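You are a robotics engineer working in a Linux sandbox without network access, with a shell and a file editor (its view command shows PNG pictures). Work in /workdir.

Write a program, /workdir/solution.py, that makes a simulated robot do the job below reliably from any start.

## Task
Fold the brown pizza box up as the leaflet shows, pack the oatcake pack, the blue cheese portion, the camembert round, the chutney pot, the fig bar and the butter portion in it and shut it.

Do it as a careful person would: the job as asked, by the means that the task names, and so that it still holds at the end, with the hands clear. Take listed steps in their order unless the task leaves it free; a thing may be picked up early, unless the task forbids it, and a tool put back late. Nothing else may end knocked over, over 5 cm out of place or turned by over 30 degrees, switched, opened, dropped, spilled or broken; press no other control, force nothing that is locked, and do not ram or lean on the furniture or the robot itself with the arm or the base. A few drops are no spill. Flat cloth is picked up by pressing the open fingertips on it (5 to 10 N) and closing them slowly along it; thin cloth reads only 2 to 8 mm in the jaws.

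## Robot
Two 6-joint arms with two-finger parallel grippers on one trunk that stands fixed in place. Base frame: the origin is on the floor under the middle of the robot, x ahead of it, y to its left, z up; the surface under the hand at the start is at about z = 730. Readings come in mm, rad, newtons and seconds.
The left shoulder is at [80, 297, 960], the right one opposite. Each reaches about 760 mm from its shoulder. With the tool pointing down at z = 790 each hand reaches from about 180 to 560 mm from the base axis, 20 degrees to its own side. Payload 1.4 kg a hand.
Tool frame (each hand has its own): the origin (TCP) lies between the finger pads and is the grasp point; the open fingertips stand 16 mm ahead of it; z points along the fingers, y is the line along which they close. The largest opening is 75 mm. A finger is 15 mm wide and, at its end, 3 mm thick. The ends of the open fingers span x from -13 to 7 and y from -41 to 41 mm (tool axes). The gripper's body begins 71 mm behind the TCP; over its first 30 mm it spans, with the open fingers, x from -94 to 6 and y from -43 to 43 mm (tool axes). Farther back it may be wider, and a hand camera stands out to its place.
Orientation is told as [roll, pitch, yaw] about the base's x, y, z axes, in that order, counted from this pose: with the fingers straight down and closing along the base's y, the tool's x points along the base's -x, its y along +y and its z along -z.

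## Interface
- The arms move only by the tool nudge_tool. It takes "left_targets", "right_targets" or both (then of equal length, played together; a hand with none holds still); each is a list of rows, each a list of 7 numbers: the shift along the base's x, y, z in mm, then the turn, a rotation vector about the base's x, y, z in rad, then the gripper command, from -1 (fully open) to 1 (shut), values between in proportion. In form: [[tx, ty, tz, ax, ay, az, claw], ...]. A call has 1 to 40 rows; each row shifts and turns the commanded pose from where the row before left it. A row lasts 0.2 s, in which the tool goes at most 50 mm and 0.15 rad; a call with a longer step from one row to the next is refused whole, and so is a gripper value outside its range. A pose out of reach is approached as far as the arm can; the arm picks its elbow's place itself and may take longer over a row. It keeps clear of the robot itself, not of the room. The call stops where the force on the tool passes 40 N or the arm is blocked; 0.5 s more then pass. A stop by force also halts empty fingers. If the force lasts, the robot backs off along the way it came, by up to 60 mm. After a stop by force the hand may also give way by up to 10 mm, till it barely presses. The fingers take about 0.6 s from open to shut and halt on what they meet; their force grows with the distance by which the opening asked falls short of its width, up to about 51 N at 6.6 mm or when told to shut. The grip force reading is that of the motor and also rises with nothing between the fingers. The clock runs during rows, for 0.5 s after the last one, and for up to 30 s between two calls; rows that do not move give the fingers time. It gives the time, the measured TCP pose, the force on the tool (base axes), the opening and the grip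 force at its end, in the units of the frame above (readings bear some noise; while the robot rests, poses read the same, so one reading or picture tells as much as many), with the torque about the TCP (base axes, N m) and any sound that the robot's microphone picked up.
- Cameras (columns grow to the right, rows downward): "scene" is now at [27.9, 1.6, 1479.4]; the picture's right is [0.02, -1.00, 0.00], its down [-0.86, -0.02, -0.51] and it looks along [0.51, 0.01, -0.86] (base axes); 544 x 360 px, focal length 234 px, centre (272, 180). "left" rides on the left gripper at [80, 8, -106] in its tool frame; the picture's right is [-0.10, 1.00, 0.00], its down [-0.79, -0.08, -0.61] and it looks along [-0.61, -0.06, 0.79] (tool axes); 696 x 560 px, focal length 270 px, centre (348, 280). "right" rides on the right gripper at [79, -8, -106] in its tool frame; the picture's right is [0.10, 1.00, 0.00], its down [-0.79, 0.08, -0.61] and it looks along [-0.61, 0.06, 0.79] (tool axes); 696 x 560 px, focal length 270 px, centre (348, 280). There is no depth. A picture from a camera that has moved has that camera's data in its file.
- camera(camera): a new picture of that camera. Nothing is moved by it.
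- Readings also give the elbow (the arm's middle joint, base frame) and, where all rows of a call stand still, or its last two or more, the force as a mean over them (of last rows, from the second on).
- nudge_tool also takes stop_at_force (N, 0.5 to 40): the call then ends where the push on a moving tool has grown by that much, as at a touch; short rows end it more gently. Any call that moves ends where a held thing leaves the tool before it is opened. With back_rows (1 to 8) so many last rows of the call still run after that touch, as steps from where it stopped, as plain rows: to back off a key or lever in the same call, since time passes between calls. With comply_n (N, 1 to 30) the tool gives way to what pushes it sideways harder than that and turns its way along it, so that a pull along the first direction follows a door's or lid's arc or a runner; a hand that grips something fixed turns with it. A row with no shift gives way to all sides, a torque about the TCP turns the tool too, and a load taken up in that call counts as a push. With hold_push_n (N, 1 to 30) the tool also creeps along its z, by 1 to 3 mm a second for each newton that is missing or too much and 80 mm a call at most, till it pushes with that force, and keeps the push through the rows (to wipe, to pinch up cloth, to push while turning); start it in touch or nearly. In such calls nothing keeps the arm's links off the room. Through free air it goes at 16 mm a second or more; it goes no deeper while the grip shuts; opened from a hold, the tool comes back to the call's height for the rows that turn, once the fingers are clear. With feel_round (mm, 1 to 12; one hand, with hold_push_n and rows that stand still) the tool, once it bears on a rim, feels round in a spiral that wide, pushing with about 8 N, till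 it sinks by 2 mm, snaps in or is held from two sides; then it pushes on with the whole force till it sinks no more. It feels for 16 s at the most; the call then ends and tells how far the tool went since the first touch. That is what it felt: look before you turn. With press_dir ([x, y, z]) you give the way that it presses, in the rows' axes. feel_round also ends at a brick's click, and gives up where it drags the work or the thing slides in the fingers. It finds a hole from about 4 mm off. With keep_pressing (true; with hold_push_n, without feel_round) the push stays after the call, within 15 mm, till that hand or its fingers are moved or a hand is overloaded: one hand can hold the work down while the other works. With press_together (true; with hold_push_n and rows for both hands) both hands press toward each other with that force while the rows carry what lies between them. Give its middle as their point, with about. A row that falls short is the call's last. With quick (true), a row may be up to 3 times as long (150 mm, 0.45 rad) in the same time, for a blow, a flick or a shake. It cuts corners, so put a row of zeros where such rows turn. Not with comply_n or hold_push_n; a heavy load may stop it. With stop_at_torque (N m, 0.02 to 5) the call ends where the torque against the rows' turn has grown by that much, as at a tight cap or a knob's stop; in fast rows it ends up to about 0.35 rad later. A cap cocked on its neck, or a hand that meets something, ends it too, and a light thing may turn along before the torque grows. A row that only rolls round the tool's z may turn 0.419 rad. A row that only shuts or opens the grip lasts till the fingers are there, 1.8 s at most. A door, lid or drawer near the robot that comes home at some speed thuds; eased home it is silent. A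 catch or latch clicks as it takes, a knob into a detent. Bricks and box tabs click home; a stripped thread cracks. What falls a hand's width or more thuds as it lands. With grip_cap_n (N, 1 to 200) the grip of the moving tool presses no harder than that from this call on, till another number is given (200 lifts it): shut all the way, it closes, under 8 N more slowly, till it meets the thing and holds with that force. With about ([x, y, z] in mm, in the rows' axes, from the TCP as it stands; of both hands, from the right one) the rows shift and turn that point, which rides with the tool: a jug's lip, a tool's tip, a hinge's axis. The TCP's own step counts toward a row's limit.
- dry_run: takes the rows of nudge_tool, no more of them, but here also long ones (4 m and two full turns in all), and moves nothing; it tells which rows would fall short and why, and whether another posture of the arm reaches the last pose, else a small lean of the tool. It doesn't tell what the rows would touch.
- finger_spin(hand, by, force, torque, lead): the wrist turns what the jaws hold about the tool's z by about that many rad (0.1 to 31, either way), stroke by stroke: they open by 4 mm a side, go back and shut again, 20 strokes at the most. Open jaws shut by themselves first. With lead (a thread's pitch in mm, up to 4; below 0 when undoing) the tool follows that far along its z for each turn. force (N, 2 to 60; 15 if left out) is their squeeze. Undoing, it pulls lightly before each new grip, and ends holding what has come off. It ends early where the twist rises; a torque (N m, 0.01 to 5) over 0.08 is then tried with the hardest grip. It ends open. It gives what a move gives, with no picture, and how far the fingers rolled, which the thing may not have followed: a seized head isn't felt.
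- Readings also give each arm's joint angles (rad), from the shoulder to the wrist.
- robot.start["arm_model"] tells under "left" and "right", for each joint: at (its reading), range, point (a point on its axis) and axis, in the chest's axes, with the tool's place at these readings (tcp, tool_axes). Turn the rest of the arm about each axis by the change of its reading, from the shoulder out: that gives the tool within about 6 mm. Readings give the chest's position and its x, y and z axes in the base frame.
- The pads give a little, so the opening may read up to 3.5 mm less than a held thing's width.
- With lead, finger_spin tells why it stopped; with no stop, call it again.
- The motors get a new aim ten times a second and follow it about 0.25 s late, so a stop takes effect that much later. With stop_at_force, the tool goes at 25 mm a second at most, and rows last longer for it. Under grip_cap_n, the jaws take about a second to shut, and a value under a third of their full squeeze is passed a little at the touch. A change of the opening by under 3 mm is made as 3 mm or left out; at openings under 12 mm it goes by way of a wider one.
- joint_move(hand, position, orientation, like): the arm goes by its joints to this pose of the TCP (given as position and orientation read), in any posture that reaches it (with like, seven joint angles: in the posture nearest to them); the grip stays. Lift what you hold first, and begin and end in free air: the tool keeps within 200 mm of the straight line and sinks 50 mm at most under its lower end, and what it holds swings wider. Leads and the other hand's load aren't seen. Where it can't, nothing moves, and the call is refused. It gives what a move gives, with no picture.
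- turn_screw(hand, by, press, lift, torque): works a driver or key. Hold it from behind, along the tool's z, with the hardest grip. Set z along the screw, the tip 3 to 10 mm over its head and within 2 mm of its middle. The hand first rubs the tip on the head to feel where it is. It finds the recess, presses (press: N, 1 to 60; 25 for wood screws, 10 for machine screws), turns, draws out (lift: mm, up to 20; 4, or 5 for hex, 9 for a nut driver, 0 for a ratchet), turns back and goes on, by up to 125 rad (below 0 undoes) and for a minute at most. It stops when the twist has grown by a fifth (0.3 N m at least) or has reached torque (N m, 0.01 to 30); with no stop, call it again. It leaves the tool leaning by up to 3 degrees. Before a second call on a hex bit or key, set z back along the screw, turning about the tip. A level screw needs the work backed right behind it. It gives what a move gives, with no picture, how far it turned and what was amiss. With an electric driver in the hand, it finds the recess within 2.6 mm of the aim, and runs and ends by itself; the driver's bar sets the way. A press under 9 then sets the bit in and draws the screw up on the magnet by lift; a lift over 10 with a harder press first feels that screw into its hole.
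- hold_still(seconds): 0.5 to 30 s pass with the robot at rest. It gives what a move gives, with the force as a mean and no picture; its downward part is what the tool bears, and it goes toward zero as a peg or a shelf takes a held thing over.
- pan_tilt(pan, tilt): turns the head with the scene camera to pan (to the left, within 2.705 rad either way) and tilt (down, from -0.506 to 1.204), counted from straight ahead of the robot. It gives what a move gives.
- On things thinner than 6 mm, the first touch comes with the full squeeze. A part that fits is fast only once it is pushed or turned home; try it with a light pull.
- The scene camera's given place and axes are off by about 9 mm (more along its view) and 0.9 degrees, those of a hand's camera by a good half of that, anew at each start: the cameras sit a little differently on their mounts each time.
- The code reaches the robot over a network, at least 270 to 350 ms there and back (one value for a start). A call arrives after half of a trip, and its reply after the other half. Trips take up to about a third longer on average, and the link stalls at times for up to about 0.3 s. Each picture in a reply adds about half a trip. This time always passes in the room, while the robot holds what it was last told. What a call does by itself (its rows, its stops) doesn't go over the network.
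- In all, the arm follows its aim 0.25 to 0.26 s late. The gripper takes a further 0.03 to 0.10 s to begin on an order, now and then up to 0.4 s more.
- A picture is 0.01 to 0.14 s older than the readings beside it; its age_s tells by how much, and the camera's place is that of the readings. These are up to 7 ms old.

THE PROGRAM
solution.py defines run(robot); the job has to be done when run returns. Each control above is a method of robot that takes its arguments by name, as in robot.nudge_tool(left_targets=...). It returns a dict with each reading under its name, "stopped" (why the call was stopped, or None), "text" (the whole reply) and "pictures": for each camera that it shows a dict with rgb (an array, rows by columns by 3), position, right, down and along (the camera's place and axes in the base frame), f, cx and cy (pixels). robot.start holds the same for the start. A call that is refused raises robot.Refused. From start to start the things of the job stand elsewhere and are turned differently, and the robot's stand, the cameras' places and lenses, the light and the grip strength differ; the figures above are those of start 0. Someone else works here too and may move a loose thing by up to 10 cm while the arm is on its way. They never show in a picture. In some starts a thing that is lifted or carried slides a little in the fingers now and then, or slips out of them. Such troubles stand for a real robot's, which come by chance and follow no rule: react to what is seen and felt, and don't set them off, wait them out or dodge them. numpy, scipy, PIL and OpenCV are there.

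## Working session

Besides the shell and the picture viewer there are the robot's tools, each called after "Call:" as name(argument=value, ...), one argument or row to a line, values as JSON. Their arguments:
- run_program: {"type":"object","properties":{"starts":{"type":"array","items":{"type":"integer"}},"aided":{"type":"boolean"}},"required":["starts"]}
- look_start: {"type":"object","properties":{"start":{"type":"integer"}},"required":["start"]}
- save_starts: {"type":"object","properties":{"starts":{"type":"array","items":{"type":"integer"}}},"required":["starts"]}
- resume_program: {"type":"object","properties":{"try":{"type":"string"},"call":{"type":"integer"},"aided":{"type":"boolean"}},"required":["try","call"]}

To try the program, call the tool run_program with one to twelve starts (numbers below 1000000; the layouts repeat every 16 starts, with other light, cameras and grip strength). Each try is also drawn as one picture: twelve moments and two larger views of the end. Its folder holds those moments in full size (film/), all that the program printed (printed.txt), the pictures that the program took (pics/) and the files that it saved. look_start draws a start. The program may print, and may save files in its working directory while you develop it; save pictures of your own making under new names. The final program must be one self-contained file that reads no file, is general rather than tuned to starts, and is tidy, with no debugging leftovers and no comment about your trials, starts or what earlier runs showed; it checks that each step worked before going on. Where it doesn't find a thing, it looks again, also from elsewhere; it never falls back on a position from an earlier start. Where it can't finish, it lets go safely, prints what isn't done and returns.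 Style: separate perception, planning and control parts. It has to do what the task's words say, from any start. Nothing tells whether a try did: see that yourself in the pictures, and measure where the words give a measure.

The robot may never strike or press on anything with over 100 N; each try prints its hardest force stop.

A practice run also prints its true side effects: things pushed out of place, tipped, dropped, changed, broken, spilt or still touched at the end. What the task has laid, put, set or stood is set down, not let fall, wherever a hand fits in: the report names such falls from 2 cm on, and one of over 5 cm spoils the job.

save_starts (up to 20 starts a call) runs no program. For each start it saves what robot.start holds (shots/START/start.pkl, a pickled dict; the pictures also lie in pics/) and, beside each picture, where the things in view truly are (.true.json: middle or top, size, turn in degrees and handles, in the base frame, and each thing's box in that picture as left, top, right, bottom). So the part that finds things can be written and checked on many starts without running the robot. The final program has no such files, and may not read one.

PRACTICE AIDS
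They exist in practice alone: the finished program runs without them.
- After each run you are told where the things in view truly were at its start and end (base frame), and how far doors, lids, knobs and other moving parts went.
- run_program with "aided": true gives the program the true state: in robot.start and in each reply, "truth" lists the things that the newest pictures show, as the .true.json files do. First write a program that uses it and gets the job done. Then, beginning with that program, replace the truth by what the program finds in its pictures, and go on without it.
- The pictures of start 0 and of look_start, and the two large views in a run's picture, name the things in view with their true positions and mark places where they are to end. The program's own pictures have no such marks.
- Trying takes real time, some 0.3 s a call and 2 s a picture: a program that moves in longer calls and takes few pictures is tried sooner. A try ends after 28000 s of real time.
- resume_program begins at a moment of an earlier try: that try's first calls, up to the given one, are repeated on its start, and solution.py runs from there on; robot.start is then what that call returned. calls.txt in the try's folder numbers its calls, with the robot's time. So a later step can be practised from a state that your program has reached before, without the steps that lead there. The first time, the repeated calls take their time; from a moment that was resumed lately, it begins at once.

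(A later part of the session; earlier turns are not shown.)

```bash
cd /workdir; sed -n 1,400p src/e_plan.py
```

```text
# ====================================================================================== planning

class Frame:
    """The box's axes at a place (x, y, yaw)."""

    def __init__(self, place):
        self.place, self.R = np.array(place, float), turn(UP, place[2])
        self.origin, self.X, self.Y = np.array([place[0], place[1], TABLE]), self.R[:, 0], self.R[:, 1]

    def at(self, x, y, z):
        return self.origin + self.R @ (x, y, z)

    def local(self, points):
        return (points - self.origin) @ self.R

    def front_tool(self, roll, lean):
        """Jaws across the front wall; the fingers point to the front by `roll`, away from the robot by `lean`."""
        along = (self.Y * sin(roll) - UP * cos(roll)) * cos(lean) + self.X * sin(lean)
        return tool_axes(along, self.Y * cos(roll) + UP * sin(roll))

    def on_lid(self, back, lid, x, along, height):
        """A point of the lid for these angles of back wall and lid, `height` off its inner face."""
        wall, top, normal = (np.array([0, -cos(a), sin(a)]) for a in (back, back + lid, back + lid + 90))
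        return self.at(*(np.array([x, -99.2, CARD / 2]) + 49 * wall + along * top + height * normal))


class Crease:
    """The spot where a crease of the lying blank is worked, and the finger that stands inside it."""

    SPOTS = {'near side': (-94, 0, -1), 'far side': (94, 0, 1), 'inner': (-16, 151.5, -1), 'flap': (-25, -336.5, 1),
             'near wing': (-89.6, -257, -1), 'far wing': (89.6, -257, 1)}

    def __init__(self, name, place):
        frame, (x, y, self.finger) = Frame(place), self.SPOTS[name]
        self.name, self.length = name, PANELS[name].length
        self.point, self.out = frame.at(x, y, CARD), frame.R @ PANELS[name].out
        self.axis = cross(self.out, UP)

    def tool(self, roll, lean=0):
        """Jaws across the crease, rolled the way that the panel folds."""
        return tool_axes(self.out * sin(roll) - UP * cos(roll), -self.finger * self.out) @ turn(EY, -lean)

    def astride(self, roll, height, aside=0):
        """Tool pose with the fingertips `height` up a panel that stands at 90 + roll degrees."""
        R = self.tool(roll)
        return self.point - UP * CARD / 2 - height * R[:, 2] - aside * self.finger * R[:, 1], R

    def place_for(self, x, yaw):
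        """The box's place that has this spot at x, and at its present y."""
        return np.r_[(x, self.point[1]) - (turn(UP, yaw) @ [*self.SPOTS[self.name][:2], 0])[:2], yaw]


class Site:
    """Places for the box that suit the arms' reach and keep clear of the table's edge, the tray and the back."""

    def __init__(self, edge, back, tray):
        self.edge = edge
        self.near_crease = max(edge - 4, 314)
        far_x, near_x = np.clip(back - 150, edge + 55, 405), max(edge + 100, 400)
        self.walls = np.array([far_x, min(-220, tray - 232), 0])
        self.front = np.array([near_x, min(-130, tray - 232), 0])
        lid_y = min(-90, tray - 135)
        self.rolled = np.array([near_x, max(self.front[1], min(lid_y, -130)), 0])
        skew = -8 if lid_y < -150 else 0
        self.near_wing = np.array([(max(edge + 8, 312) if edge > 265 else 326) + 89.6 - 4.4 * skew, lid_y, skew])
        self.far_wing = np.array([far_x, lid_y, skew])
        self.packing = np.array([max(edge + 95, 405), lid_y, 0])


def first(options, test):
    for option in options:
        if test(option):
            return option
    raise Interrupted('out of reach')


class Bench:
    """What all steps share: looking, going about, moving the box and trying again."""

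    PARK = {'left': (np.array([300, 370, 930.0]), upright(0)), 'right': (np.array([270, -560, 930.0]), upright(-30))}

    def __init__(self, robot):
        self.body = Body(robot)
        self.left, self.right = self.body.hands
        self.belief = Belief({hand.name: hand.nominal for hand in self.body.hands})
        self.foods, self.site, self.doubts, self.located, self.carried = foods(), None, {}, False, None
        for hand in self.body.hands:
            if hand.name in robot.start['pictures']:
                self.belief.check_mount(self.body.shoot(hand, robot.start['pictures'][hand.name]))
        self.calibrate()

    @property
    def frame(self):
        return Frame(self.belief.place)

    def calibrate(self):
        for hand in self.body.hands:
            hand.calibrate(*self.belief.true_arm(hand.name))

    def persist(self, step, tries):
        """Repeat a step till it reports that it is done; after a mishap, free the hands first."""
        mishap = False
        for _ in range(tries):
            try:
                if mishap:
                    self.free_hands()
                mishap = False
                if step():
                    return True
            except Interrupted:
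                mishap = True
        return False

    def free_hands(self):
        for hand in self.body.hands:
            hand.cancel()
        for hand in self.body.hands:
            if hand.aim.squeeze or hand.tip()[0][2] < TABLE + 150:
                self.body.withdraw(hand)
        self.belief.loosen(10, 3)
        self.park(self.left)

    def travel(self, hand, point, R, width=None, finger=0):
        if hand.adrift and not hand.rows and hand.tip()[0][2] > TABLE + HOVER - 20:
            self.body.regain(hand)
        turns, shifts = panel_poses(self.belief.place, self.belief.angles)
        box = np.einsum('nij,nj->ni', turns[EDGE_PANEL], EDGE_POINT) + shifts[EDGE_PANEL]
        box = box[(box[:, 2] > TABLE + 30) & self.located]
        hand.travel(point, R, width, finger, np.r_[np.c_[box, np.full(len(box), 2)], self.body.other(hand).spheres()])

    def hover(self, hand, point, heading):
        for veer in (0, -25, 25, -50, 50, -75):
            with suppress(Interrupted):
                return self.travel(hand, point, hand.leaned(point, upright(heading + veer)), 60)
        raise Interrupted('out of reach')

    def front_pose(self, hand, points, roll, least=6):
        """Jaws across the front wall, leaning no more than it takes to reach all the points."""
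        frame = self.frame
        return frame.front_tool(roll, first(range(least, 70, 2), lambda a: all(hand.reaches(p, frame.front_tool(roll, a - 2)) for p in points)))

    def park(self, hand):
        if norm(hand.aimed_tip()[0] - self.PARK[hand.name][0]) > 30:
            self.travel(hand, *self.PARK[hand.name])
            self.body.play()

    def stand_clear(self):
        self.free_hands()
        self.park(self.right)
        return True

    def expect(self, name, angle, low=None, high=None):
        """Note what a crease should be at now; with a range, it is sought there at the next inspection."""
        self.belief.set_angle(name, angle, 3)
        self.doubts.pop(name, None)
        if low is not None:
            self.doubts[name] = (low, high)

    def look(self, hand, measure=()):
        """Update the belief from where the hand is, and seek the named creases. Gives the shot, or None."""
        shot = self.body.shoot(hand)
        self.belief.check_mount(shot)
        unknown = {name: self.doubts[name] for name in measure if name in self.doubts}
        if not self.belief.track(shot, unknown, [name for name in self.doubts if name not in unknown]):
            return None
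        self.doubts = {name: span for name, span in self.doubts.items() if name not in unknown}
        self.calibrate()
        return shot

    def inspect(self, hand, spot, heading, measure=()):
        """Look at the box with the fingertips at a spot of its frame; search for it if it isn't there."""
        for _ in range(2):
            point = self.frame.at(*spot)
            self.hover(hand, np.maximum(point, (250, -999, 0)), self.belief.place[2] + heading)
            shot = self.look(hand, measure)
            if shot:
                return shot
            self.search()
        raise Interrupted('box not recognised')

    def confirm(self, hand):
        """Look from where the hand is, before it acts."""
        if not self.look(hand):
            self.free_hands()
            self.search()
            raise Interrupted('box not where expected')

    def search(self):
        """Find the box from high up, wherever it lies on the table."""
        self.park(self.left)
        for x, y, heading in ((380, -270, 0), (370, -170, 10), (340, -380, 15)):
            self.hover(self.right, np.array([x, y, 985.0]), heading)
            shot = self.body.shoot(self.right)
            if self.belief.find(shot, np.arange(280, 640, 8.0), np.arange(-420, 40, 8.0), np.arange(-45, 40, 3.0), self.doubts):
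                self.located = True
                self.calibrate()
                return shot
        raise Interrupted('box not found')

    def seek_foods(self, shot, wanted, spots, least=0.5):
        """Update the places of those foods that show near the spots; gives the others."""
        camera, missing = self.belief.camera(shot)[0], []
        for food in wanted:
            place, quality = food.seek(shot, camera, spots)
            if quality > least:
                food.place = place
            else:
                missing.append(food)
        return missing

    def food_shot(self, hand):
        shot = self.body.shoot(hand)
        shot.mask_robot(*self.belief.camera(shot)[:2])
        return shot

    def scout(self, wanted):
        """Look for foods over the tray's side of the table, from one place after another."""
        for x, y, heading in ((370, 130, -20), (420, 210, -10), (330, 20, -20), (300, 200, 10), (420, 60, -60)):
            if wanted:
                self.hover(self.left, np.array([x, y, 930.0]), heading)
                wanted = self.seek_foods(self.food_shot(self.left), wanted, spots_around((460, 130), 250))
        return wanted

    def survey(self):
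        """Find box, foods and table edge; the views from all sides also calibrate the arms."""
        shots = [self.search(), self.inspect(self.right, (-20, -150, 115), 70)]
        self.hover(self.left, np.array([370, 130, 945.0]), -20)
        shots += [self.inspect(self.right, (-30, -90, 95), -30), self.look(self.left) or self.food_shot(self.left)]
        missing = self.scout(self.seek_foods(shots[-1], self.foods, spots_around((460, 130), 250)))
        places = np.array([food.place[:2] for food in self.foods if food not in missing], 'f4')
        if len(places) < 4:
            return False
        centre, size, angle = cv2.minAreaRect(places)
        tray = cv2.boxPoints((centre, np.add(size, 100), angle))[:, 1].min()
        turns, shifts = panel_poses(self.belief.place, self.belief.angles)
        blank = EDGE_POINT @ turns[0].T + shifts[0]
        edge = table_edge([(shot, self.belief.camera(shot)[0]) for shot in shots])
        self.site = Site(edge, blank[:, 0].max(), max(tray, blank[:, 1].max()))
        self.park(self.left)
        return True

    def drag(self, shift):
        """Slide the flat blank under a fingertip."""
        hand, start = self.right, self.frame.at(-35, -55, CARD)
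        end = start + 1.1 * shift
        facing = upright(hand.bearing(start))
        R, last = hand.leaned(start + 3 * UP, hand.leaned(start + HOVER * UP, facing)), hand.leaned(end, facing)
        self.travel(hand, start + HOVER * UP, R, 12)
        hand.go(start + 6 * UP, speed=90)
        hand.go(start, force=-9 * UP)
        hand.go(start + 4 * unit(shift), force=3.5 * unit(shift) - 9 * UP)
        hand.go(end, last, force=3.5 * unit(shift) - 9 * UP, speed=50)
        hand.rest(1)
        hand.go()
        hand.go(end + HOVER * UP, hand.leaned(end + HOVER * UP, last))
        self.body.play()
        self.belief.place[:2] += shift[:2]
        self.belief.loosen(6 + 0.15 * norm(shift), 3)

    def grip_side(self, name, y, roll, lean=0):
        """Take a standing side wall by its faces."""
        hand, crease = self.right, Crease(name, self.belief.place)
        point = crease.point + y * self.frame.Y + 20 * UP
        lean = first(range(lean, -20, -3), lambda a: all(hand.reaches(point + z * UP, crease.tool(roll, a), 0, 50) for z in (0, 52)))
        self.travel(hand, point + 52 * UP + 3 * crease.out, crease.tool(roll, lean), 50)
        hand.go(point + 3 * crease.out, speed=80)
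        hand.go(point, width=3, squeeze=SHUT)
        hand.rest(4)
        self.body.play(cap=200)
        if not hand.holds(1, 10):
            raise Interrupted('missed the side wall')
        self.expect(name, 89)

    def shift(self, hands, end, start=None):
        """Carry the held box over the table to another place."""
        start = self.frame if start is None else Frame(start)
        way = end - start.place
        count = int(norm(way * [1, 1, 5]) / 20) + 1
        for hand in hands:
            (point, R), force = hand.aimed_tip(hand.aim.finger), hand.aim.force
            for share in np.arange(1, count + 1) / count:
                frame = Frame(start.place + way * share)
                hand.go(frame.at(*start.local(point)), frame.R @ start.R.T @ R, force=force, speed=200)
            hand.rest(1)
        self.belief.place[:] = end
        self.belief.loosen(4, 1 + 0.15 * abs(way[2]))

    def let_go(self, hand, width=40):
        hand.go()
        hand.go(width=width)
        hand.rest(1)
        point, R = hand.aimed_tip(hand.aim.finger)
        point = np.r_[point[:2], max(TABLE + HOVER + 4, point[2] + 20)]
        hand.go(point, hand.leaned(point, R))
        self.body.play(cap=200)

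    def leeway(self, place, slack):
        """Twice the slack for a place to which the box has been carried already."""
        return np.multiply(slack, 2 if np.array_equal(place, self.carried) else 1)

    def astray(self, place, slack=(18, 30, 7)):
        return (abs(self.belief.place - place) > self.leeway(place, slack)).any()

    def carry(self, place):
        """Move the box by its near side wall."""
        self.grip_side('near side', 20, -1)
        self.shift([self.right], place)
        self.let_go(self.right)
        self.carried = place
        self.expect('near side', 84)


class Folder:
    """Folds the blank as the leaflet shows."""

    PINCHES = [(17, 6, 0.3), (21, 6, 0.1), (14, 4, 0.3)]    # squeeze, inward pull and share of the push, try by try

    # The inner fingertip's marks for the front strip: y, z, roll, width, and push along y and z. The front wall is
    # raised by its own face. Then the fingertip presses close beside the narrow rim, so that the rim folds over the
    # ears before the inner wall comes down.
    UNDER_STRIP = [(217, 40, -42, 0, 0, 0), (213, 7, -42, 0, 0, 0), (170, 8, -44, 0, -1.5, 0)]
    FRONT_UP = [(143, 22, -50, 0, -2.5, 3), (126, 36, -54, 0, -4, 2), (102, 40, -55, 0, -5, -1.5)]
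    OVER_RIM = [(100, 58, -55, 24, -5, 1.5), (92, 68, -55, 42, -5, 0.5), (80, 72, -55, 50, -5.5, -1), (72, 66, -56, 52, -5, -2.5)]
    RIM_DOWN = [(91, 62, -65, 22, -4, -3), (89, 58, -62, 22, -4, -8), (87, 54, -56, 33, -7, -11), (84, 48, -48, 32, -7, -14),
                (81, 38, -30, 26, -4, -15), (78, 22, -4, 23, -2, -7)]
    STROKES = [(2, 12, 19), (2, 10, 18), (4, 14, 22), (0, 8, 16), (4, 10, 18), (2, 15, 23)]    # roll, grip and push for the tabs

    def __init__(self, bench):
        self.bench, self.body, self.belief = bench, bench.body, bench.belief
        self.left, self.right = bench.left, bench.right
        self.overfolds, self.passes = dict.fromkeys(NAMES, 0), dict.fromkeys(NAMES, -1)

    def measure(self, name):
        """The angle of a crease of the lying blank, seen from where its panel isn't edge on."""
        x, y, _ = Crease.SPOTS[name]
        outside = 20 if 'far' in name else 100 if 'near' not in name else 70 if self.belief.angle(name) < 60 else -60
        spot = np.array([x, y, HOVER + 6]) + outside * PANELS[name].out
        self.bench.inspect(self.right, spot, 0 if name in ('inner', 'flap') else 90, [name])
        return self.belief.angle(name)

    def land(self, crease, inset, roll, push, load, width):
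        """Press the inner finger on the card beside a crease, the outer one beyond the panel's edge."""
        hand, point = self.right, crease.point - inset * crease.out
        self.bench.travel(hand, point + (HOVER - 5) * UP, crease.tool(roll), width, crease.finger)
        hand.go(point + 20 * UP, speed=80)
        hand.rest(1)
        self.body.settle(hand, cap=200)
        hand.go(point + 2 * UP, speed=35)
        hand.rest(1)
        hand.go(point, force=-push * UP, load=load * crease.finger)
        self.body.play()
        self.belief.loosen(9, 2.5)

    def leave(self, crease, roll, width):
        hand = self.right
        point = hand.aimed_tip(crease.finger)[0]
        hand.go(point, crease.tool(roll), hand.width, 2, force=-6 * UP)
        hand.go(width=width, force=-6 * UP)
        hand.go(point + 5 * UP)
        hand.go(point + HOVER * UP, crease.tool(0))
        self.body.play(cap=200)

    def lift(self, crease, inset=18, top=24):
        """Pinch a flat panel's edge against the finger that pins the card, and roll it off the table."""
        hand, (cap, pull, load) = self.right, self.PINCHES[self.passes[crease.name] // 2 % len(self.PINCHES)]
        self.bench.expect(crease.name, 12, 0, 40)
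        self.land(crease, inset, -4, 21, load - 0.1, min(crease.length + inset + 10, 75))
        hand.go(width=crease.length + inset - 2, squeeze=8, force=-21 * UP - pull * crease.out, load=load * crease.finger)
        hand.rest(2)
        self.body.play(cap=cap)
        hand.go(R=crease.tool(8), width=hand.width, squeeze=25, force=-21 * UP - pull * crease.out, swing=0.14)
        hand.go(R=crease.tool(top), force=-19 * UP - 2 * crease.out, swing=0.25)
        self.body.play()
        self.leave(crease, top - 12, 75)

    def roll_up(self, crease, angle, top=52, inset=8):
        """Hold a lifted panel between its edge and its crease, and roll it further."""
        hand, out = self.right, crease.out
        top = first(range(top, 20, -2), lambda roll: hand.reaches(crease.point, crease.tool(roll + 1), crease.finger, 45))
        width = inset + crease.length * cos(angle + 3) + 1.5 * sin(angle)
        self.bench.expect(crease.name, 28, 0, 48)
        self.land(crease, inset, -3, 19, 0.6 if angle < 15 else 1, min(width + 18, 75))
        hand.go(crease.point - (inset - 3) * out, width=width, squeeze=10, force=-19 * UP - 2 * out)
        hand.rest(3)
        self.body.play(cap=11)
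        hand.go(R=crease.tool(0.4 * top), width=hand.width, squeeze=25, force=-18 * UP - out, moment=0.25 * crease.axis, swing=0.3)
        self.body.play(cap=14)
        hand.go(R=crease.tool(top), width=hand.width, squeeze=25, force=-15 * UP, moment=0.4 * crease.axis, swing=0.25)
        self.body.play(cap=17)
        self.leave(crease, top - 22, 68)

    def bend_over(self, crease, angle, top, work, end):
        """Take a half-raised panel by its faces and, with the box at `work`, bend it so far over that it
        springs back to upright. The box is left at `end`."""
        hand, name, length = self.right, crease.name, crease.length
        roll = first(np.arange(max(-14, angle - 92), 12, 2), lambda r: all(hand.reaches(*crease.astride(r, h, 20)) for h in (10, 70)))
        gap = 90 + roll - angle
        inner, outer = -8 if angle < 60 else -18, max(length * sin(gap), 0) + 18
```

```bash
cd /workdir; sed -n 400,794p src/e_plan.py
```

```text
        inner, outer = -8 if angle < 60 else -18, max(length * sin(gap), 0) + 18
        low = max(outer * np.tan(rad(-roll)) + 1, 4)
        height = np.clip(length * (1 - cos(gap)) + low - 3, 10, length - 20)
        if angle > 60:
            low = height = length - 26
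        point, R = crease.astride(roll, low, (inner + outer) / 2)
        self.bench.travel(hand, point + 64 * UP, R, outer - inner)
        hand.go(point + 40 * UP, speed=70)
        hand.rest(1)
        self.body.settle(hand, cap=200)
        self.bench.expect(name, angle, 0, 100)
        self.belief.loosen(8, 2)
        hand.go(point, speed=45)
        hand.go(force=-2 * UP)
        hand.go(*crease.astride(roll, height), 3, SHUT, force=-5 * UP, moment=0.4 * crease.axis, speed=70)
        hand.rest(5)
        self.body.play()
        if not hand.holds(1.2, 12):
            return self.bench.let_go(hand, 70)
        for r in (max(roll, 4), 13, 22):
            hand.go(*crease.astride(r, height), force=-2 * UP, moment=0.4 * crease.axis)
        if work is not None:
            self.bench.shift([hand], work)
            crease = Crease(name, work)
        top = first(range(top, 20, -1), lambda r: hand.reaches(*crease.astride(r + 1, height)))
        for r in np.linspace(22, top, 7)[1:]:
            hand.go(*crease.astride(r, height), force=-6 * UP, moment=0.7 * crease.axis)
        self.body.wait(10)
        self.overfolds[name] += hand.holds(1.2, 12) and hand.tip()[1][:, 2] @ crease.out > sin(40)
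        for r in np.linspace(top, 15, 7)[1:]:
            hand.go(*crease.astride(r, height), force=-UP * r / top * 3)
        self.bench.shift([hand], end)
        hand.go(*Crease(name, end).astride(4, height))
        self.bench.let_go(hand)
        self.bench.expect(name, 85, 55, 100)

    def work_on(self, name, top, work, end):
        """One pass on a flat panel, by how far it has got; True once it stands."""
        crease, angle = Crease(name, self.belief.place), self.belief.angle(name)
        self.passes[name] += 1
        if angle < 17 and self.passes[name] % 2 == 0:
            self.lift(crease)
        elif angle < 23:
            self.roll_up(crease, max(angle, 8))
        else:
            self.bend_over(crease, angle, top, work, end)

    def stands(self, name):
        return self.measure(name) > 70 and self.overfolds[name] > 0 or self.overfolds[name] > 2

    def near_side(self):
        name, site = 'near side', self.bench.site
        if self.stands(name):
            return True
        crease = Crease(name, self.belief.place)
        miss = site.near_crease + 10 - crease.point[0]
        if self.belief.angle(name) < 50 and not -22 < miss < 12:
            return self.bench.drag(np.array([miss, -8, 0]))
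        work = np.array([max(site.edge + 40, 360), site.walls[1], 0])
        self.work_on(name, 56, work, site.walls)

    def far_side(self):
        if self.stands('far side'):
            return True
        if self.bench.astray(self.bench.site.walls, (22, 45, 12)):
            return self.bench.carry(self.bench.site.walls)
        self.work_on('far side', 58, None, self.bench.site.walls)

    def pin(self, spot, bearings):
        """Press the blank down with a left fingertip, the hand slanting out of the right one's way."""
        hand, point = self.left, self.bench.frame.at(*spot, CARD)
        ways = [turn(UP, bearing) @ self.bench.frame.X for bearing in bearings]
        R = first((tool_axes(out * sin(slant) - UP * cos(slant), -out) for out in ways for slant in range(48, 70, 3)),
                  lambda R: all(hand.reaches(point + p, R, 1, 26) for p in (10 * R[:, 2], HOVER * UP)))
        self.bench.travel(hand, point + HOVER * UP, R, 26, 1)
        hand.go(point + 3 * UP, speed=90)
        hand.rest(1)
        hand.go(point, force=-8 * UP)
        self.body.play(slack=25)

    def turn_ear(self, name):
        """Take an ear from above and turn it in about its crease, far past square."""
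        hand, frame = self.right, self.bench.frame
        sx, sy = np.sign(PANELS[name].outline.mean(0)[:2])
        found = self.belief.angle(name)

        def pose(lean, angle, rise=0):
            axis = UP * cos(lean) + sx * frame.X * sin(lean)
            ear = turn(axis, sx * sy * angle) @ (sy * frame.Y)
            return frame.at(94 * sx, 95.5 * sy, CARD / 2) + 22 * axis + 42 * ear + rise * UP, tool_axes(-axis, cross(sx * ear, axis))

        lean = first(np.arange(4 if sx < 0 else 0, -12, -2), lambda a: all(hand.reaches(*pose(a, *p)) for p in ((40, 0), (85, 50))))
        start = first(found + np.arange(0, 20, 2), lambda a: all(hand.reaches(*pose(lean, a, z)) for z in (0, 50)))
        top = first(range(150, 110, -3), lambda a: hand.reaches(*pose(lean, a)))
        self.bench.travel(hand, *pose(lean, start, 50), 45 + 1.5 * (start - found))
        hand.go(*pose(lean, start), speed=80)
        hand.go(width=3, squeeze=10)
        hand.rest(3)
        self.body.play(cap=18)
        self.bench.expect(name, found, -15, 100)
        self.belief.loosen(3, 1)
        if not hand.holds(1, 10):
            return self.bench.let_go(hand, 45)
        for angle in np.arange(top, start, -7.5)[::-1]:
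            hand.go(*pose(lean, angle), moment=-0.15 * sx * sy * pose(lean, 0)[1][:, 2], swing=0.7)
        self.body.wait(12 if sy > 0 else 2)
        for angle in np.arange(top, 84, -7.5)[1:]:
            hand.go(*pose(lean, angle), swing=0.7)
        hand.rest(1)
        self.body.play()
        held = hand.holds(1, 10)
        self.bench.let_go(hand, 28)
        self.bench.expect(name, *((86, 60, 100) if held else (found, -15, 100)))

    def ears(self, side, spot, bearings):
        """Turn both ears of a side in, with the blank pinned at a spot."""
        bench, names = self.bench, (side + ' front ear', side + ' back ear')
        bench.inspect(self.right, (0, -60, HOVER + 20), 90, names[:1])
        if names[1] in bench.doubts:
            bench.inspect(self.right, (0, -30, HOVER + 20), -80, names)
        open_ears = [name for name in names if self.belief.angle(name) < 66]
        if not open_ears:
            return True
        if bench.astray(bench.site.walls):
            return bench.carry(bench.site.walls)
        bench.hover(self.right, bench.frame.at(0, -70, HOVER + 20), 90)
        self.pin(spot, bearings)
        for name in open_ears:
            bench.confirm(self.right)
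            self.turn_ear(name)
        self.left.go()
        self.left.go(self.left.aimed_tip(1)[0] + HOVER * UP)
        bench.park(self.left)

    def near_ears(self):
        return self.ears('near', (70, 185), (-100, -90))

    def far_ears(self):
        site = self.bench.site
        return self.ears('far', (max(site.edge + 30 - site.walls[0], -60), 142), (-44, -52, -60, -68))

    def front_edge(self):
        """Raise the end of the front strip, so that a finger gets under it."""
        angle = self.measure('inner') + self.belief.angle('rim')
        crease = Crease('inner', self.belief.place)
        if angle > 14:
            return True
        self.belief.set_angle('rim', 3, 3)
        self.passes['inner'] += 1
        if angle < 7:
            self.lift(crease, 14, 36)
        else:
            self.roll_up(crease, angle, 42, 9)

    def front_wall(self):
        """While the right hand holds the near side upright, roll the front strip over the ears and seat its tabs."""
        bench, hand, site = self.bench, self.left, self.bench.site
        bench.inspect(self.right, (-30, -20, HOVER + 10), 90)
        bench.grip_side('far side', -10, 6)
        bench.let_go(self.right, 30)
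        self.belief.loosen(3, 1)
        bench.inspect(self.right, (-30, -20, HOVER + 10), 90)
        bench.grip_side('near side', -45, 0, 22)
        bench.shift([self.right], site.front)
        self.press_side()
        bench.travel(hand, bench.frame.at(-5, 225, HOVER), bench.frame.front_tool(-42, 8), 0, -1)
        bench.confirm(self.right)
        if 'front' not in bench.doubts:
            bench.confirm(hand)
        self.body.heard = ''
        bench.expect('front', 45, 0, 100)
        self.sweep(self.UNDER_STRIP, self.FRONT_UP)
        if bench.astray(site.rolled, (99, 50, 99)):
            self.right.go(force=5 * bench.frame.Y - 3 * UP)
            self.body.play()
            bench.shift([self.right, hand], site.rolled)
            self.press_side()
            bench.look(self.right)
        self.sweep(self.OVER_RIM, self.RIM_DOWN)
        latched = self.seat_tabs()
        bench.let_go(hand, 36 if latched else 75)
        bench.park(hand)
        if latched:
            for name, angle in (('front', 90), ('rim', 86), ('inner', 94), ('near side', 89), ('far side', 89)):
                bench.expect(name, angle)
            self.right.go(moment=-0.25 * bench.frame.Y)
            bench.shift([self.right], site.near_wing)
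        bench.let_go(self.right)
        return latched

    def press_side(self):
        frame = self.bench.frame
        self.right.go(force=2.5 * frame.Y - 14 * UP, moment=0.15 * frame.Y)

    def sweep(self, *paths):
        """Lead the inner left fingertip through the marks of these paths."""
        hand, frame = self.left, self.bench.frame
        for marks in paths:
            lean = first(range(6, 50, 2), lambda a: all(hand.reaches(frame.at(-5, y, z), frame.front_tool(roll, a - 2), -1, width + 15)
                                                        for y, z, roll, width, *_ in marks))
            for y, z, roll, width, along, up in marks:
                hand.go(frame.at(-5, y, z), frame.front_tool(roll, lean), width, finger=-1, force=along * frame.Y + up * UP, speed=60)
                hand.rest(1)
                if y < 200:
                    self.body.play()

    def seat_tabs(self):
        """Squeeze the double wall flat at its foot, then ease the grip and stroke it down till both tabs have clicked."""
        hand, frame = self.left, self.bench.frame
        for stroke, (roll, cap, push) in enumerate(self.STROKES):
            R = self.bench.front_pose(hand, [frame.at(-5, 96, z) for z in (4, 32)], roll)
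            try:
                if stroke:
                    hand.go(force=-2 * UP)
                    hand.go(width=36)
                    hand.rest(1)
                    hand.go(frame.at(-5, 96, 30), R, finger=0, speed=40)
                    hand.rest(1)
                hand.go(frame.at(-5, 76, 16), R, 40, finger=-1, speed=40)
                hand.rest(1)
                self.body.play(cap=200)
                hand.go(frame.at(-5, 96, 12), width=8, squeeze=SHUT, finger=0, force=-frame.Y - UP, speed=40)
                hand.rest(6)
                self.body.play()
                hand.rest(2)
                hand.go(frame.at(-5, 96, 6), force=-frame.Y - push * UP, speed=40)
                hand.rest(4)
                self.body.play(cap=cap)
            except Interrupted:
                hand.cancel()
                self.press_side()
                self.body.play(cap=200)
            if self.body.heard.count('click') >= 2:
                return True
        return 'click' in self.body.heard

    def flap(self):
        site = self.bench.site
        if self.stands('flap'):
            return True
        if self.bench.astray(site.near_wing, (35, 60, 15)):
            return self.bench.carry(site.near_wing)
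        self.work_on('flap', 52, None, site.near_wing)

    def near_wing(self):
        name, site = 'near wing', self.bench.site
        if self.stands(name):
            return True
        crease = Crease(name, self.belief.place)
        miss = abs(crease.point[0] - Crease(name, site.near_wing).point[0])
        if miss > self.bench.leeway(site.near_wing, 14) or not self.right.reaches(crease.point + HOVER * UP, crease.tool(-4), crease.finger, 75):
            return self.bench.carry(site.near_wing)
        self.work_on(name, 61, crease.place_for(*((258, -10) if site.edge > 310 else (238, -3))), site.far_wing)

    def far_wing(self):
        site = self.bench.site
        if self.stands('far wing'):
            return True
        if self.bench.astray(site.far_wing, (22, 60, 12)):
            return self.bench.carry(site.far_wing)
        self.work_on('far wing', 60, None, site.packing)

    def hold_front(self):
        """Clamp the front wall with the left hand, keep the box off the tray, and press it on the table."""
        hand, bench = self.left, self.bench
        for arrived in (False, True):
            frame = bench.frame
            point = frame.at(-5, 95, 26)
            bench.travel(hand, point + 52 * UP, bench.front_pose(hand, (point, point + 55 * UP), -2), 45)
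            if not arrived:
                bench.confirm(hand)
        hand.go(point, speed=80)
        hand.go(width=9, squeeze=SHUT)
        hand.rest(3)
        self.body.play(cap=200)
        if not hand.holds(5, 16):
            raise Interrupted('missed the front wall')
        excess = self.belief.place[1] - bench.site.packing[1]
        if excess > 12:
            hand.go(point - excess * frame.Y, force=-2 * frame.Y, speed=50)
            hand.rest(2)
            self.body.play()
        felt = frame.local(hand.tip()[0])[1] - 95.7
        self.belief.place[:2] += felt * frame.Y[:2]
        self.belief.loosen(3, 1)
        hand.go(point + felt * frame.Y, force=-10 * UP)
        self.body.play()

    def back_wall(self):
        """Swing the lid up by its near wing, which folds the back wall; it then stands half open."""
        bench, hand = self.bench, self.right
        if 'back' in bench.doubts:
            bench.inspect(hand, (-150, -120, 150), 0, ['back'])
            if self.belief.angle('back') > 25:
                return True
        bench.inspect(hand, (0, -200, HOVER + 10), 90)
        if bench.astray(bench.site.packing, (25, 30, 9)):
            return bench.carry(bench.site.packing)
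        self.hold_front()
        frame, start = bench.frame, self.belief.angle('back')

        def pose(angle, rise=0):
            point = frame.on_lid(0.9 * angle, 0.1 * angle, -92, 152, 20) + rise * UP
            tools = (turn(frame.X, roll) @ upright(frame.place[2] + 90) for roll in np.arange(10 - 0.15 * angle, -30, -3))
            return point, first(tools, lambda R: hand.reaches(point, R))

        bench.travel(hand, *pose(start, 55), 40)
        hand.go(*pose(start), speed=70)
        hand.go(width=3, squeeze=20)
        hand.rest(4)
        self.body.play(cap=16)
        if not hand.holds(1, 10):
            raise Interrupted('missed the wing')
        bench.expect('back', 45, 0, 80)
        self.belief.set_angle('lid', 3, 4)
        for angle in np.linspace(start, 100, 16)[1:]:
            hand.go(*pose(angle))
        self.body.wait(4)
        for angle in np.linspace(100, 45, 9)[1:]:
            hand.go(*pose(angle))
        hand.go(width=26)
        hand.rest(2)
        hand.go(hand.aimed_tip()[0] + 60 * (frame.Y * cos(45) + UP * sin(45)))
        self.body.play(cap=200)
        bench.let_go(self.left)
        self.belief.loosen(5, 1.5)

    def push_lid(self, back, lid, along, forward, down):
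        """Lead the right fingertip to a point of the lid's outside, for these angles of back wall and lid."""
        frame = self.bench.frame
        point = frame.on_lid(back, lid, -10, along, -4)
        R = self.bench.front_pose(self.right, [point], 62 - 0.48 * lid, 20)
        self.right.go(point, R, force=forward * frame.Y - down * UP, speed=80 if lid < 20 else 45)

    def tuck_flap(self, R):
        """Land the flap on the front wall and nudge it in, till the lid is felt to drop."""
        hand, frame = self.left, self.bench.frame
        for push in (3, 5, 7):
            self.push_lid(90, 77, 52, 2, 10)
            self.right.rest(3)
            self.body.play()
            height = self.right.tip()[0][2]
            hand.go(frame.at(0, 77, 67), R, force=-push * frame.Y, speed=45)
            self.body.play()
            self.push_lid(90, 79, 52, 2, 13)
            hand.rest(3)
            hand.go(frame.at(0, 125, 67), speed=60)
            self.body.play()
            self.push_lid(90, 90, 54, 2, 13)
            self.right.rest(3)
            self.body.play()
            if self.right.tip()[0][2] < height - 7:
                break

    def shut(self):
        """Push the lid over from behind; the left hand holds the box till the wings are in, then tucks the flap in."""
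        bench, left, right = self.bench, self.left, self.right
        bench.park(right)
        self.hold_front()
        frame = bench.frame
        end = frame.local(frame.on_lid(self.belief.angle('back'), self.belief.angle('lid'), 0, 188, 0))
        start = frame.at(-10, min(end[1] - 45, -300), 110)
        bench.travel(right, start, bench.front_pose(right, [start], 62, 20), 0)
        bench.expect('back', 55, 0, 95)
        for back in (45, 60, 75, 90):
            self.push_lid(back, 0, 140, 0.5, 0)
        self.body.play()
        left.go(force=-10 * UP, moment=0.3 * frame.X)
        self.push_lid(90, 18, 132, 1.5, 0.5)
        self.push_lid(90, 36, 122, 1.5, 1.5)
        right.rest(2)
        self.body.play()
        ready = bench.front_pose(left, [frame.at(0, y, 67) for y in (70, 125)], -60)
        left.go()
        left.go(width=28)
        left.rest(1)
        left.go(frame.at(-5, 104, 66), bench.front_pose(left, [frame.at(-5, 104, 66)], -20))
        left.go(frame.at(0, 125, 67), ready, 0)
        self.body.settle(left)
        for marks in ((48, 105, 1, 2.5), (60, 85, 0, 3.5), (70, 65, -0.5, 5)):
            self.push_lid(90, *marks)
            right.rest(1)
            self.body.play()
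        self.belief.set_angle('lid', 48, 8)
        self.belief.loosen(12, 3)
        self.tuck_flap(ready)
        self.push_lid(90, 90, 58, 3, 17)
        self.body.wait(5)
        right.go()
        right.go(right.aimed_tip()[0] + 90 * UP - 50 * frame.Y, speed=70)
        view = frame.at(0, 170, 110)
        left.go(view, bench.front_pose(left, [view], -45), 60)
        left.rest(8)
        shot = bench.food_shot(left)
        return not shows_food(shot, self.belief.camera(shot)[0], np.array([frame.at(*spot, 52) for spot in spots_around((0, 0), 80, 4)]))
```

```bash
cd /workdir; cat src/f_pack.py; cat src/c_food.py; cat /tmp/t2.py; cat rp.py
```

```text
def finger_outline(width):
    """Points on the outside of the fingers, the gripper's body and its camera, in the tool frame."""
    zs = np.linspace(-65, 16, 12)
    lows, thicks = (np.interp(zs, [-65, -45, -15, 0, 16], v) for v in ([-94, -55, -30, -18, -6], [30, 20, 8, 5, 3]))
    points = [(x, s * (width / 2 + y), z) for z, low, thick in zip(zs, lows, thicks) for x, y in ((low, 2), (7, thick)) for s in (-1, 1)]
    return np.array(points + [(x, y, z) for x, z in ((-94, -71), (10, -71), (106, -104)) for y in (-50, 0, 50)])


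class Grasp:
    """A way to take a food: the hand, whether the jaws span its length, and how far the fingers slant."""

    def __init__(self, food, hand, lengthwise, pitch):
        self.food, self.hand, self.lengthwise, self.pitch = food, hand, lengthwise, pitch
        self.span = food.length if lengthwise else food.width

    def poses(self, place, floor):
        """Fingertip poses that hold the food at a place, each with its cost."""
        hand, centre = self.hand, np.r_[place[:2], floor + self.food.height / 2]
        bearing = hand.bearing(centre)
        headings = bearing + np.array([0, -30, 30, -60, 60]) if self.food.round else place[2] + 90 * self.lengthwise + np.array([0, 180])
        for heading in headings:
            for lean in (0, 5, 10, 15):
                R = turn(turn(UP, bearing) @ EY, -lean) @ turn(UP, heading) @ turn(EY, -self.pitch) @ DOWN_POSE
                low = 1 + 7 * abs(R[2, 0]) + self.span / 2 * abs(R[2, 1])
                tip = np.r_[place[:2], floor + low] + (15 * R[2, 0] + 3) * unit(R[:, 0] * [1, 1, 0])
                if hand.reaches(tip, R) and hand.reaches(np.r_[tip[:2], TABLE + HOVER], R):
                    yield lean ** 2 / 20 + abs((heading - bearing + 180) % 360 - 180) / 90, tip, R
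                    break

    def pick(self):
        return min(self.poses(self.food.place, self.food.floor), key=lambda p: p[0], default=(np.inf,))

    def put(self, frame, slot):
        options = []
        for cost, tip, R in self.poses(np.r_[frame.at(*slot, 0)[:2], frame.place[2] + 90], TABLE + CARD):
            x, y, z = frame.local(tip + (finger_outline(self.span + 9) - tip_offset(0, 0)) @ R.T).T
            inside = np.minimum(92.5 - abs(x), np.minimum(89 - y, y + 94))
            room = min(inside[(z < 54) & (inside > -25)].min(), ((z + 1.4 * (y + 99)) / 1.7)[y < -99].min(initial=99))
            options.append((cost + max(5 - room, 0) ** 2 / 12, tip, R))
        return min(options, key=lambda p: p[0], default=(np.inf,))


class Packer:
    """Moves the foods from the tray into the box."""

    SLOTS = [(51, -39), (0, -39), (51, 33), (-51, -39), (0, 33), (-51, 33)]

    def __init__(self, bench):
        self.bench, self.body = bench, bench.body
        self.packed = []

    def grasps(self, food):
        for hand in self.body.hands:
            for lengthwise in (True,) if food.round else (True, False):
                for pitch in (5, 15, 25, 33, 41, 50):
                    grasp = Grasp(food, hand, lengthwise, pitch)
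                    cost = grasp.pick()[0] + abs(pitch - 15) / 15 + (not lengthwise) + 2 * (hand is self.bench.right)
                    if cost < np.inf:
                        yield cost, grasp

    def plan(self, loose):
        """Share the free slots out among the loose foods; gives (grasp, slot) pairs, the farthest slot first."""
        frame = self.bench.frame
        taken = np.array([frame.local(np.r_[food.place[:2], TABLE])[:2] for food in self.packed] + [(999, 999)])
        free = sorted(self.SLOTS, key=lambda slot: -norm((taken - slot) / (51, 72), axis=1).min())[:len(loose)]
        table = []
        for food in loose:
            grasps = sorted(self.grasps(food), key=lambda g: g[0])
            table.append([])
            for slot in free:
                best = (1e3, None)
                for cost, grasp in grasps:
                    if cost < best[0]:
                        best = min(best, (cost + grasp.put(frame, slot)[0], grasp), key=lambda g: g[0])
                table[-1].append(best)
        pairs = zip(*linear_sum_assignment([[cost for cost, _ in row] for row in table]))
        return sorted([(table[i][k][1], free[k]) for i, k in pairs if table[i][k][1]], key=lambda p: self.SLOTS.index(p[1]))

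    def sight(self, hand, food, reach):
        """Measure a food's place anew from where the hand is."""
        return not self.bench.seek_foods(self.bench.food_shot(hand), [food], spots_around(food.place, reach, 4), 0.44)

    def take(self, grasp):
        bench, hand, food = self.bench, grasp.hand, grasp.food
        bench.park(self.body.other(hand))
        for _ in range(3):
            before, pose = food.place.copy(), grasp.pick()[1:]
            if not pose:
                raise Interrupted('out of reach')
            bench.travel(hand, np.r_[pose[0][:2], TABLE + HOVER], pose[1], 75)
            if not self.sight(hand, food, 16):
                food.place = None
                raise Interrupted('food not where expected')
            if norm(food.place[:2] - before[:2]) < 12:
                break
        pose = grasp.pick()[1:]
        if not pose:
            raise Interrupted('out of reach')
        tip, R = pose
        hand.go(tip + 28 * UP, R, min(grasp.span + 19, 75), speed=90)
        hand.rest(1)
        self.body.settle(hand, cap=200)
        hand.go(tip, speed=40)
        hand.go(force=-1.5 * UP)
        hand.rest(1)
        hand.go(width=grasp.span, squeeze=SHUT)
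        hand.rest(9)
        self.body.play(cap=5)
        if not hand.holds(grasp.span - 6, grasp.span + 6):
            raise Interrupted('missed the food')
        hand.aim.width = hand.width

    def stow(self, grasp, slot):
        bench, hand, food = self.bench, grasp.hand, grasp.food
        for last in (False, False, True):
            try:
                _, tip, R = grasp.put(bench.frame, slot)
                bench.travel(hand, np.r_[tip[:2], TABLE + HOVER], R)
                bench.look(hand)
                tip, R = grasp.put(bench.frame, slot)[1:] or (tip, R)
                hand.go(tip + 30 * UP, R, speed=70)
                hand.rest(1)
                self.body.settle(hand)
                hand.go(tip, speed=35)
                hand.go(force=-2 * UP)
                hand.rest(2)
                self.body.play()
                break
            except Interrupted:
                hand.cancel()
                if last or not hand.holds(grasp.span - 6, grasp.span + 6):
                    raise
        bench.let_go(hand, hand.width + 10)
        food.place, food.floor = np.r_[bench.frame.at(*slot, 0)[:2], bench.frame.place[2] + 90], TABLE + CARD
        self.packed.append(food)

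    def take_stock(self):
        """See from above which foods lie in the box."""
        bench, missing = self.bench, self.bench.foods
        bench.park(bench.right)
        for spot, heading in (((-20, 30, 130), -45), ((10, 60, 110), -90), ((-20, 0, 110), -10)):
            if missing is bench.foods or any(food in self.packed for food in missing):
                shot = bench.inspect(bench.left, spot, heading)
                spots = [bench.frame.at(*spot, 0)[:2] for spot in spots_around((0, 0), 76, 4)]
                for food in missing:
                    food.floor = TABLE + CARD
                missing = bench.seek_foods(shot, missing, np.array(spots), 0.48)
        self.packed = [food for food in bench.foods if food not in missing]
        return missing

    def pack(self):
        loose = self.take_stock()
        if not loose:
            return True
        lost = self.bench.scout(loose)
        for grasp, slot in self.plan([food for food in loose if food not in lost]):
            self.take(grasp)
            self.stow(grasp, slot)


def job(bench, folder, packer):
    """The steps in their order: what each one does, its method, and how often it may be tried."""
    return [('find the things', bench.survey, 3), ('fold the near side up', folder.near_side, 16),
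            ('fold the far side up', folder.far_side, 14), ('turn the near ears in', folder.near_ears, 6),
            ('lift the front strip', folder.front_edge, 8), ('turn the far ears in', folder.far_ears, 6),
            ('roll the front wall', folder.front_wall, 4),
            ('fold the flap', folder.flap, 12), ('fold the near wing', folder.near_wing, 14),
            ('fold the far wing', folder.far_wing, 14), ('raise the back wall', folder.back_wall, 5),
            ('pack the foods', packer.pack, 10), ('shut the lid', folder.shut, 3)]


def work(bench, steps):
    for index, (_, step, tries) in enumerate(steps):
        if not bench.persist(step, tries):
            print('Not done:', '; '.join(name for name, *_ in steps[index:]))
            break
    else:
        print('The box is folded, packed and shut.')
    bench.persist(bench.stand_clear, 3)


def run(robot):
    bench = Bench(robot)
    work(bench, job(bench, Folder(bench), Packer(bench)))


def table_edge(views):
    """The x of the table's front edge, from (shot, camera) pairs: the longest straight break along y."""
    xs, ys = np.arange(190, 420, 2.0), np.arange(-620, 200, 5.0)
    grid = np.stack([*np.meshgrid(xs, ys, indexing='ij'), np.full((len(xs), len(ys)), TABLE)], -1)
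    votes, counts = 0, 0
    for shot, camera in views:
        pixels, depth = camera.project(grid)
        colours = gaussian_filter1d(lookup(shot.colours, pixels), 2, axis=1)
        seen = (lookup(shot.clear, pixels) > 0.5) & (depth > 50)
        wood = np.median(colours[-25:][seen[-25:]], 0) if seen[-25:].any() else 0
        strange = np.minimum(norm(colours - wood, axis=2), 1.0)
        rise = np.roll(strange, 2, 0) - np.roll(strange, -2, 0)
        plain = 1 - uniform_filter1d(strange, 15, axis=0, origin=-7)
        seen &= np.roll(seen, 2, 0) & np.roll(seen, -2, 0)
        votes += (np.clip(rise / 0.15, 0, 1) * plain * seen).sum(1)
        counts += seen.sum(1)
    share = (votes / (counts + 30))[2:-2]
    return xs[2:-2][share.argmax()] if share.max() > 0.2 else xs[0]


class Food:
    """A food as a prism of one colour. Its place is x, y and the heading of its long side."""

    def __init__(self, name, length, width, height, hue, hue_spread, saturation):
        self.name, self.length, self.width, self.height = name, length, width, height
        self.hue, self.hue_spread, self.saturation = hue, hue_spread, saturation
        self.round = length == width
        self.place, self.floor = None, TABLE + 4
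        if self.round:
            angles = np.arange(24) * 15
            self.normals = np.c_[cos(angles), sin(angles)]
            self.outline = self.normals * width / 2
        else:
            sides = [(1, 0), (0, 1), (-1, 0), (0, -1)]
            self.normals = np.repeat(sides, 6, 0)
            along = np.tile(np.linspace(-0.85, 0.85, 6), 4)[:, None]
            self.outline = (self.normals + along * self.normals[:, ::-1]) * [length / 2, width / 2]

    @staticmethod
    def spread(places, vectors):
        c, s = cos(places[:, 2:]), sin(places[:, 2:])
        return np.stack([c * vectors[:, 0] - s * vectors[:, 1], s * vectors[:, 0] + c * vectors[:, 1]], -1)

    def colour_map(self, shot):
        hue, saturation, value = cv2.split(shot.hsv)
        low, high = self.saturation
        fits = np.exp(-(((hue - self.hue + 180) % 360 - 180) / self.hue_spread) ** 4)
        fits *= np.clip((saturation - low) / 0.08 + 1, 0, 1) * np.clip((high - saturation) / 0.08 + 1, 0, 1)
        return (fits * np.clip(value / (0.15 if low else 0.25) - 0.8, 0, 1)).astype('f4')

    def fit(self, shot, camera, places, colour, gap):
        """How well the silhouette (judged `gap` mm to either side) and the colour fit at each place."""
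        normals, outline = self.spread(places, self.normals), places[:, None, :2] + self.spread(places, self.outline)
        facing = ((camera.position[:2] - outline) * normals).sum(2) > 0

        def pixels(outward, height):
            return camera.project(np.concatenate([outline + outward * normals, np.full_like(outline[..., :1], height)], 2))[0]

        total, count, top = 0, 0, self.floor + self.height
        for height, weight in ((top, 1 - 0.4 * facing), (self.floor, 0.6 * facing)):
            inner, outer, beyond = (pixels(k * gap, height) for k in (-1, 1, 3))
            a, b, c = (lookup(shot.colours, p) for p in (inner, outer, beyond))
            contrast = np.maximum(norm(a - b, axis=2) - 0.4 * norm(b - c, axis=2), 0)
            weight = weight * (lookup(shot.clear, inner) > 0.5)
            total, count = total + (contrast / (contrast + 0.08) * weight).sum(1), count + weight.sum(1)
        inside = pixels(-5, top)
        seen = lookup(shot.clear, inside) > 0.5
        coloured = (lookup(colour, inside) * seen).sum(1) / np.maximum(seen.sum(1), 1)
        return total / np.maximum(count, 22) * np.minimum(1.4 * coloured, 0.7 + 0.3 * coloured)

    def seek(self, shot, camera, spots):
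        """Look for the food around the given spots; gives its best place and the quality of the fit."""
        colour = self.colour_map(shot)
        pixels = camera.project(np.c_[spots, np.full(len(spots), self.floor + self.height)])[0]
        spots = spots[lookup(cv2.blur(colour * shot.clear, (9, 9)), pixels) > 0.3]
        if not len(spots):
            return None, 0.0
        places = np.array([(*spot, yaw) for spot in spots for yaw in ([0] if self.round else range(0, 180, 20))])
        scores = np.concatenate([self.fit(shot, camera, part, colour, 4) for part in np.array_split(places, len(places) // 20000 + 1)])
        steps, results = np.array(list(np.ndindex(5, 5, 5))) - 2.0, []
        for _ in range(5):
            place = places[scores.argmax()]
            scores = np.where((abs(places - place) < (15, 15, 30)).all(1), 0, scores)
            for size, gap in ((2, 3), (1, 2), (0.5, 1.5)):
                trials = place + steps * size * [1, 1, 0 if self.round else 2.5]
                fits = self.fit(shot, camera, trials, colour, gap)
                place = np.average(trials, 0, np.exp(60 * (fits - fits.max())))
            results.append((place, fits.max()))
        return max(results, key=lambda r: r[1])


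def shows_food(shot, camera, points):
    """Whether the green, blue or purple of the foods shows at these points of the room."""
    pixels = camera.project(points)[0]
    hue, saturation, value = lookup(shot.hsv, np.rint(pixels)).T
    seen = lookup(shot.clear, pixels) > 0.5
    return (seen & (saturation > 0.35) & (value > 0.1) & (hue > 75) & (hue < 340)).sum() > 0.01 * seen.sum()


def foods():
    return [Food('oatcake pack', 54, 44, 18, 24, 10, (0.25, 1)), Food('blue cheese portion', 52, 40, 17, 218, 30, (0.12, 1)),
            Food('camembert round', 44, 44, 18, 40, 60, (0, 0.28)), Food('chutney pot', 42, 42, 18, 312, 35, (0.15, 1)),
            Food('fig bar', 55, 30, 17, 105, 30, (0.2, 1)), Food('butter portion', 42, 34, 16, 47, 9, (0.45, 1))]
import sys; sys.path.insert(0,'/workdir')
from rp import *
ims=[]
for run,k in(('062_start104',67),('062_start104',69),('062_start101',71),('062_start96',72)):
    B,sh,d=load(run,k); Fr=Frame(B.place); cam=B.camera(sh)[0]; pts=np.array([Fr.at(*s,52) for s in spots_around((0,0),80,16)])
    im=sh.rgb.copy()
    for u,v in cam.project(pts)[0]: cv2.circle(im,(int(u),int(v)),1,(255,0,0),-1)
    ims.append(im)
sheet(ims,'/tmp/v.png',2,.75)
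"""replay logged shots: from rp import *; S=shots('052_start12'); B,sh,d=load(run,k)"""
import pickle,glob,numpy as np,cv2,os
exec(''.join(open(f).read() for f in sorted(glob.glob('/workdir/src/*.py'))))
from functools import lru_cache
START=pickle.load(open('/workdir/shots/3/start.pkl','rb')); ARMS={h:Arm(START,h) for h in('left','right')}
@lru_cache(None)
def shots(run): return pickle.load(open(f'/workdir/runs/{run}/shots.pkl','rb'))
def picfile(run,k):
    d=shots(run)[k]; fs=sorted(glob.glob(f'/workdir/runs/{run}/pics/*.png')); fs=[f for f in fs if not os.path.basename(f).startswith('000')]
    return fs[k+len(fs)-len(shots(run))]
def load(run,k):
    d=shots(run)[k]; pic=dict(d['pic'],rgb=cv2.imread(picfile(run,k))[...,::-1].copy())
    sh=Shot(pic,d['name'],ARMS[d['name']],d['read'],d['joints'],d['width'],d['other_spheres']); sh.mount,sh.mount_axes=d['mount'],d['mount_axes']
    B=Belief(ARMS); B.mean,B.cov=d['mean'].copy(),d['cov'].astype(float); B.cov=(B.cov+B.cov.T)/2+1e-9*np.eye(len(B.cov)); sh.mask_robot(*B.camera(sh)[:2]); return B,sh,d
def overlay(B,sh,mean,im=None,col=(255,0,0),ignore=()):
    im=sh.rgb.copy() if im is None else im; e=Edges(B.camera(sh,mean)[0],mean[B.PLACE],mean[B.ANGLES],ignore)
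    for u,v in e.pixels:
        if abs(u)<2000 and abs(v)<2000: cv2.circle(im,(int(round(u)),int(round(v))),1,col,-1)
    return im
def sheet(ims,name,cols=2,scale=1,flip=True):
    ims=[cv2.resize(i[::-1,::-1] if flip else i,None,fx=scale,fy=scale,interpolation=cv2.INTER_AREA) for i in ims]; ims+=[0*ims[0]]*(-len(ims)%cols)
    cv2.imwrite(name,np.vstack([np.hstack(ims[i:i+cols]) for i in range(0,len(ims),cols)])[...,::-1])
```

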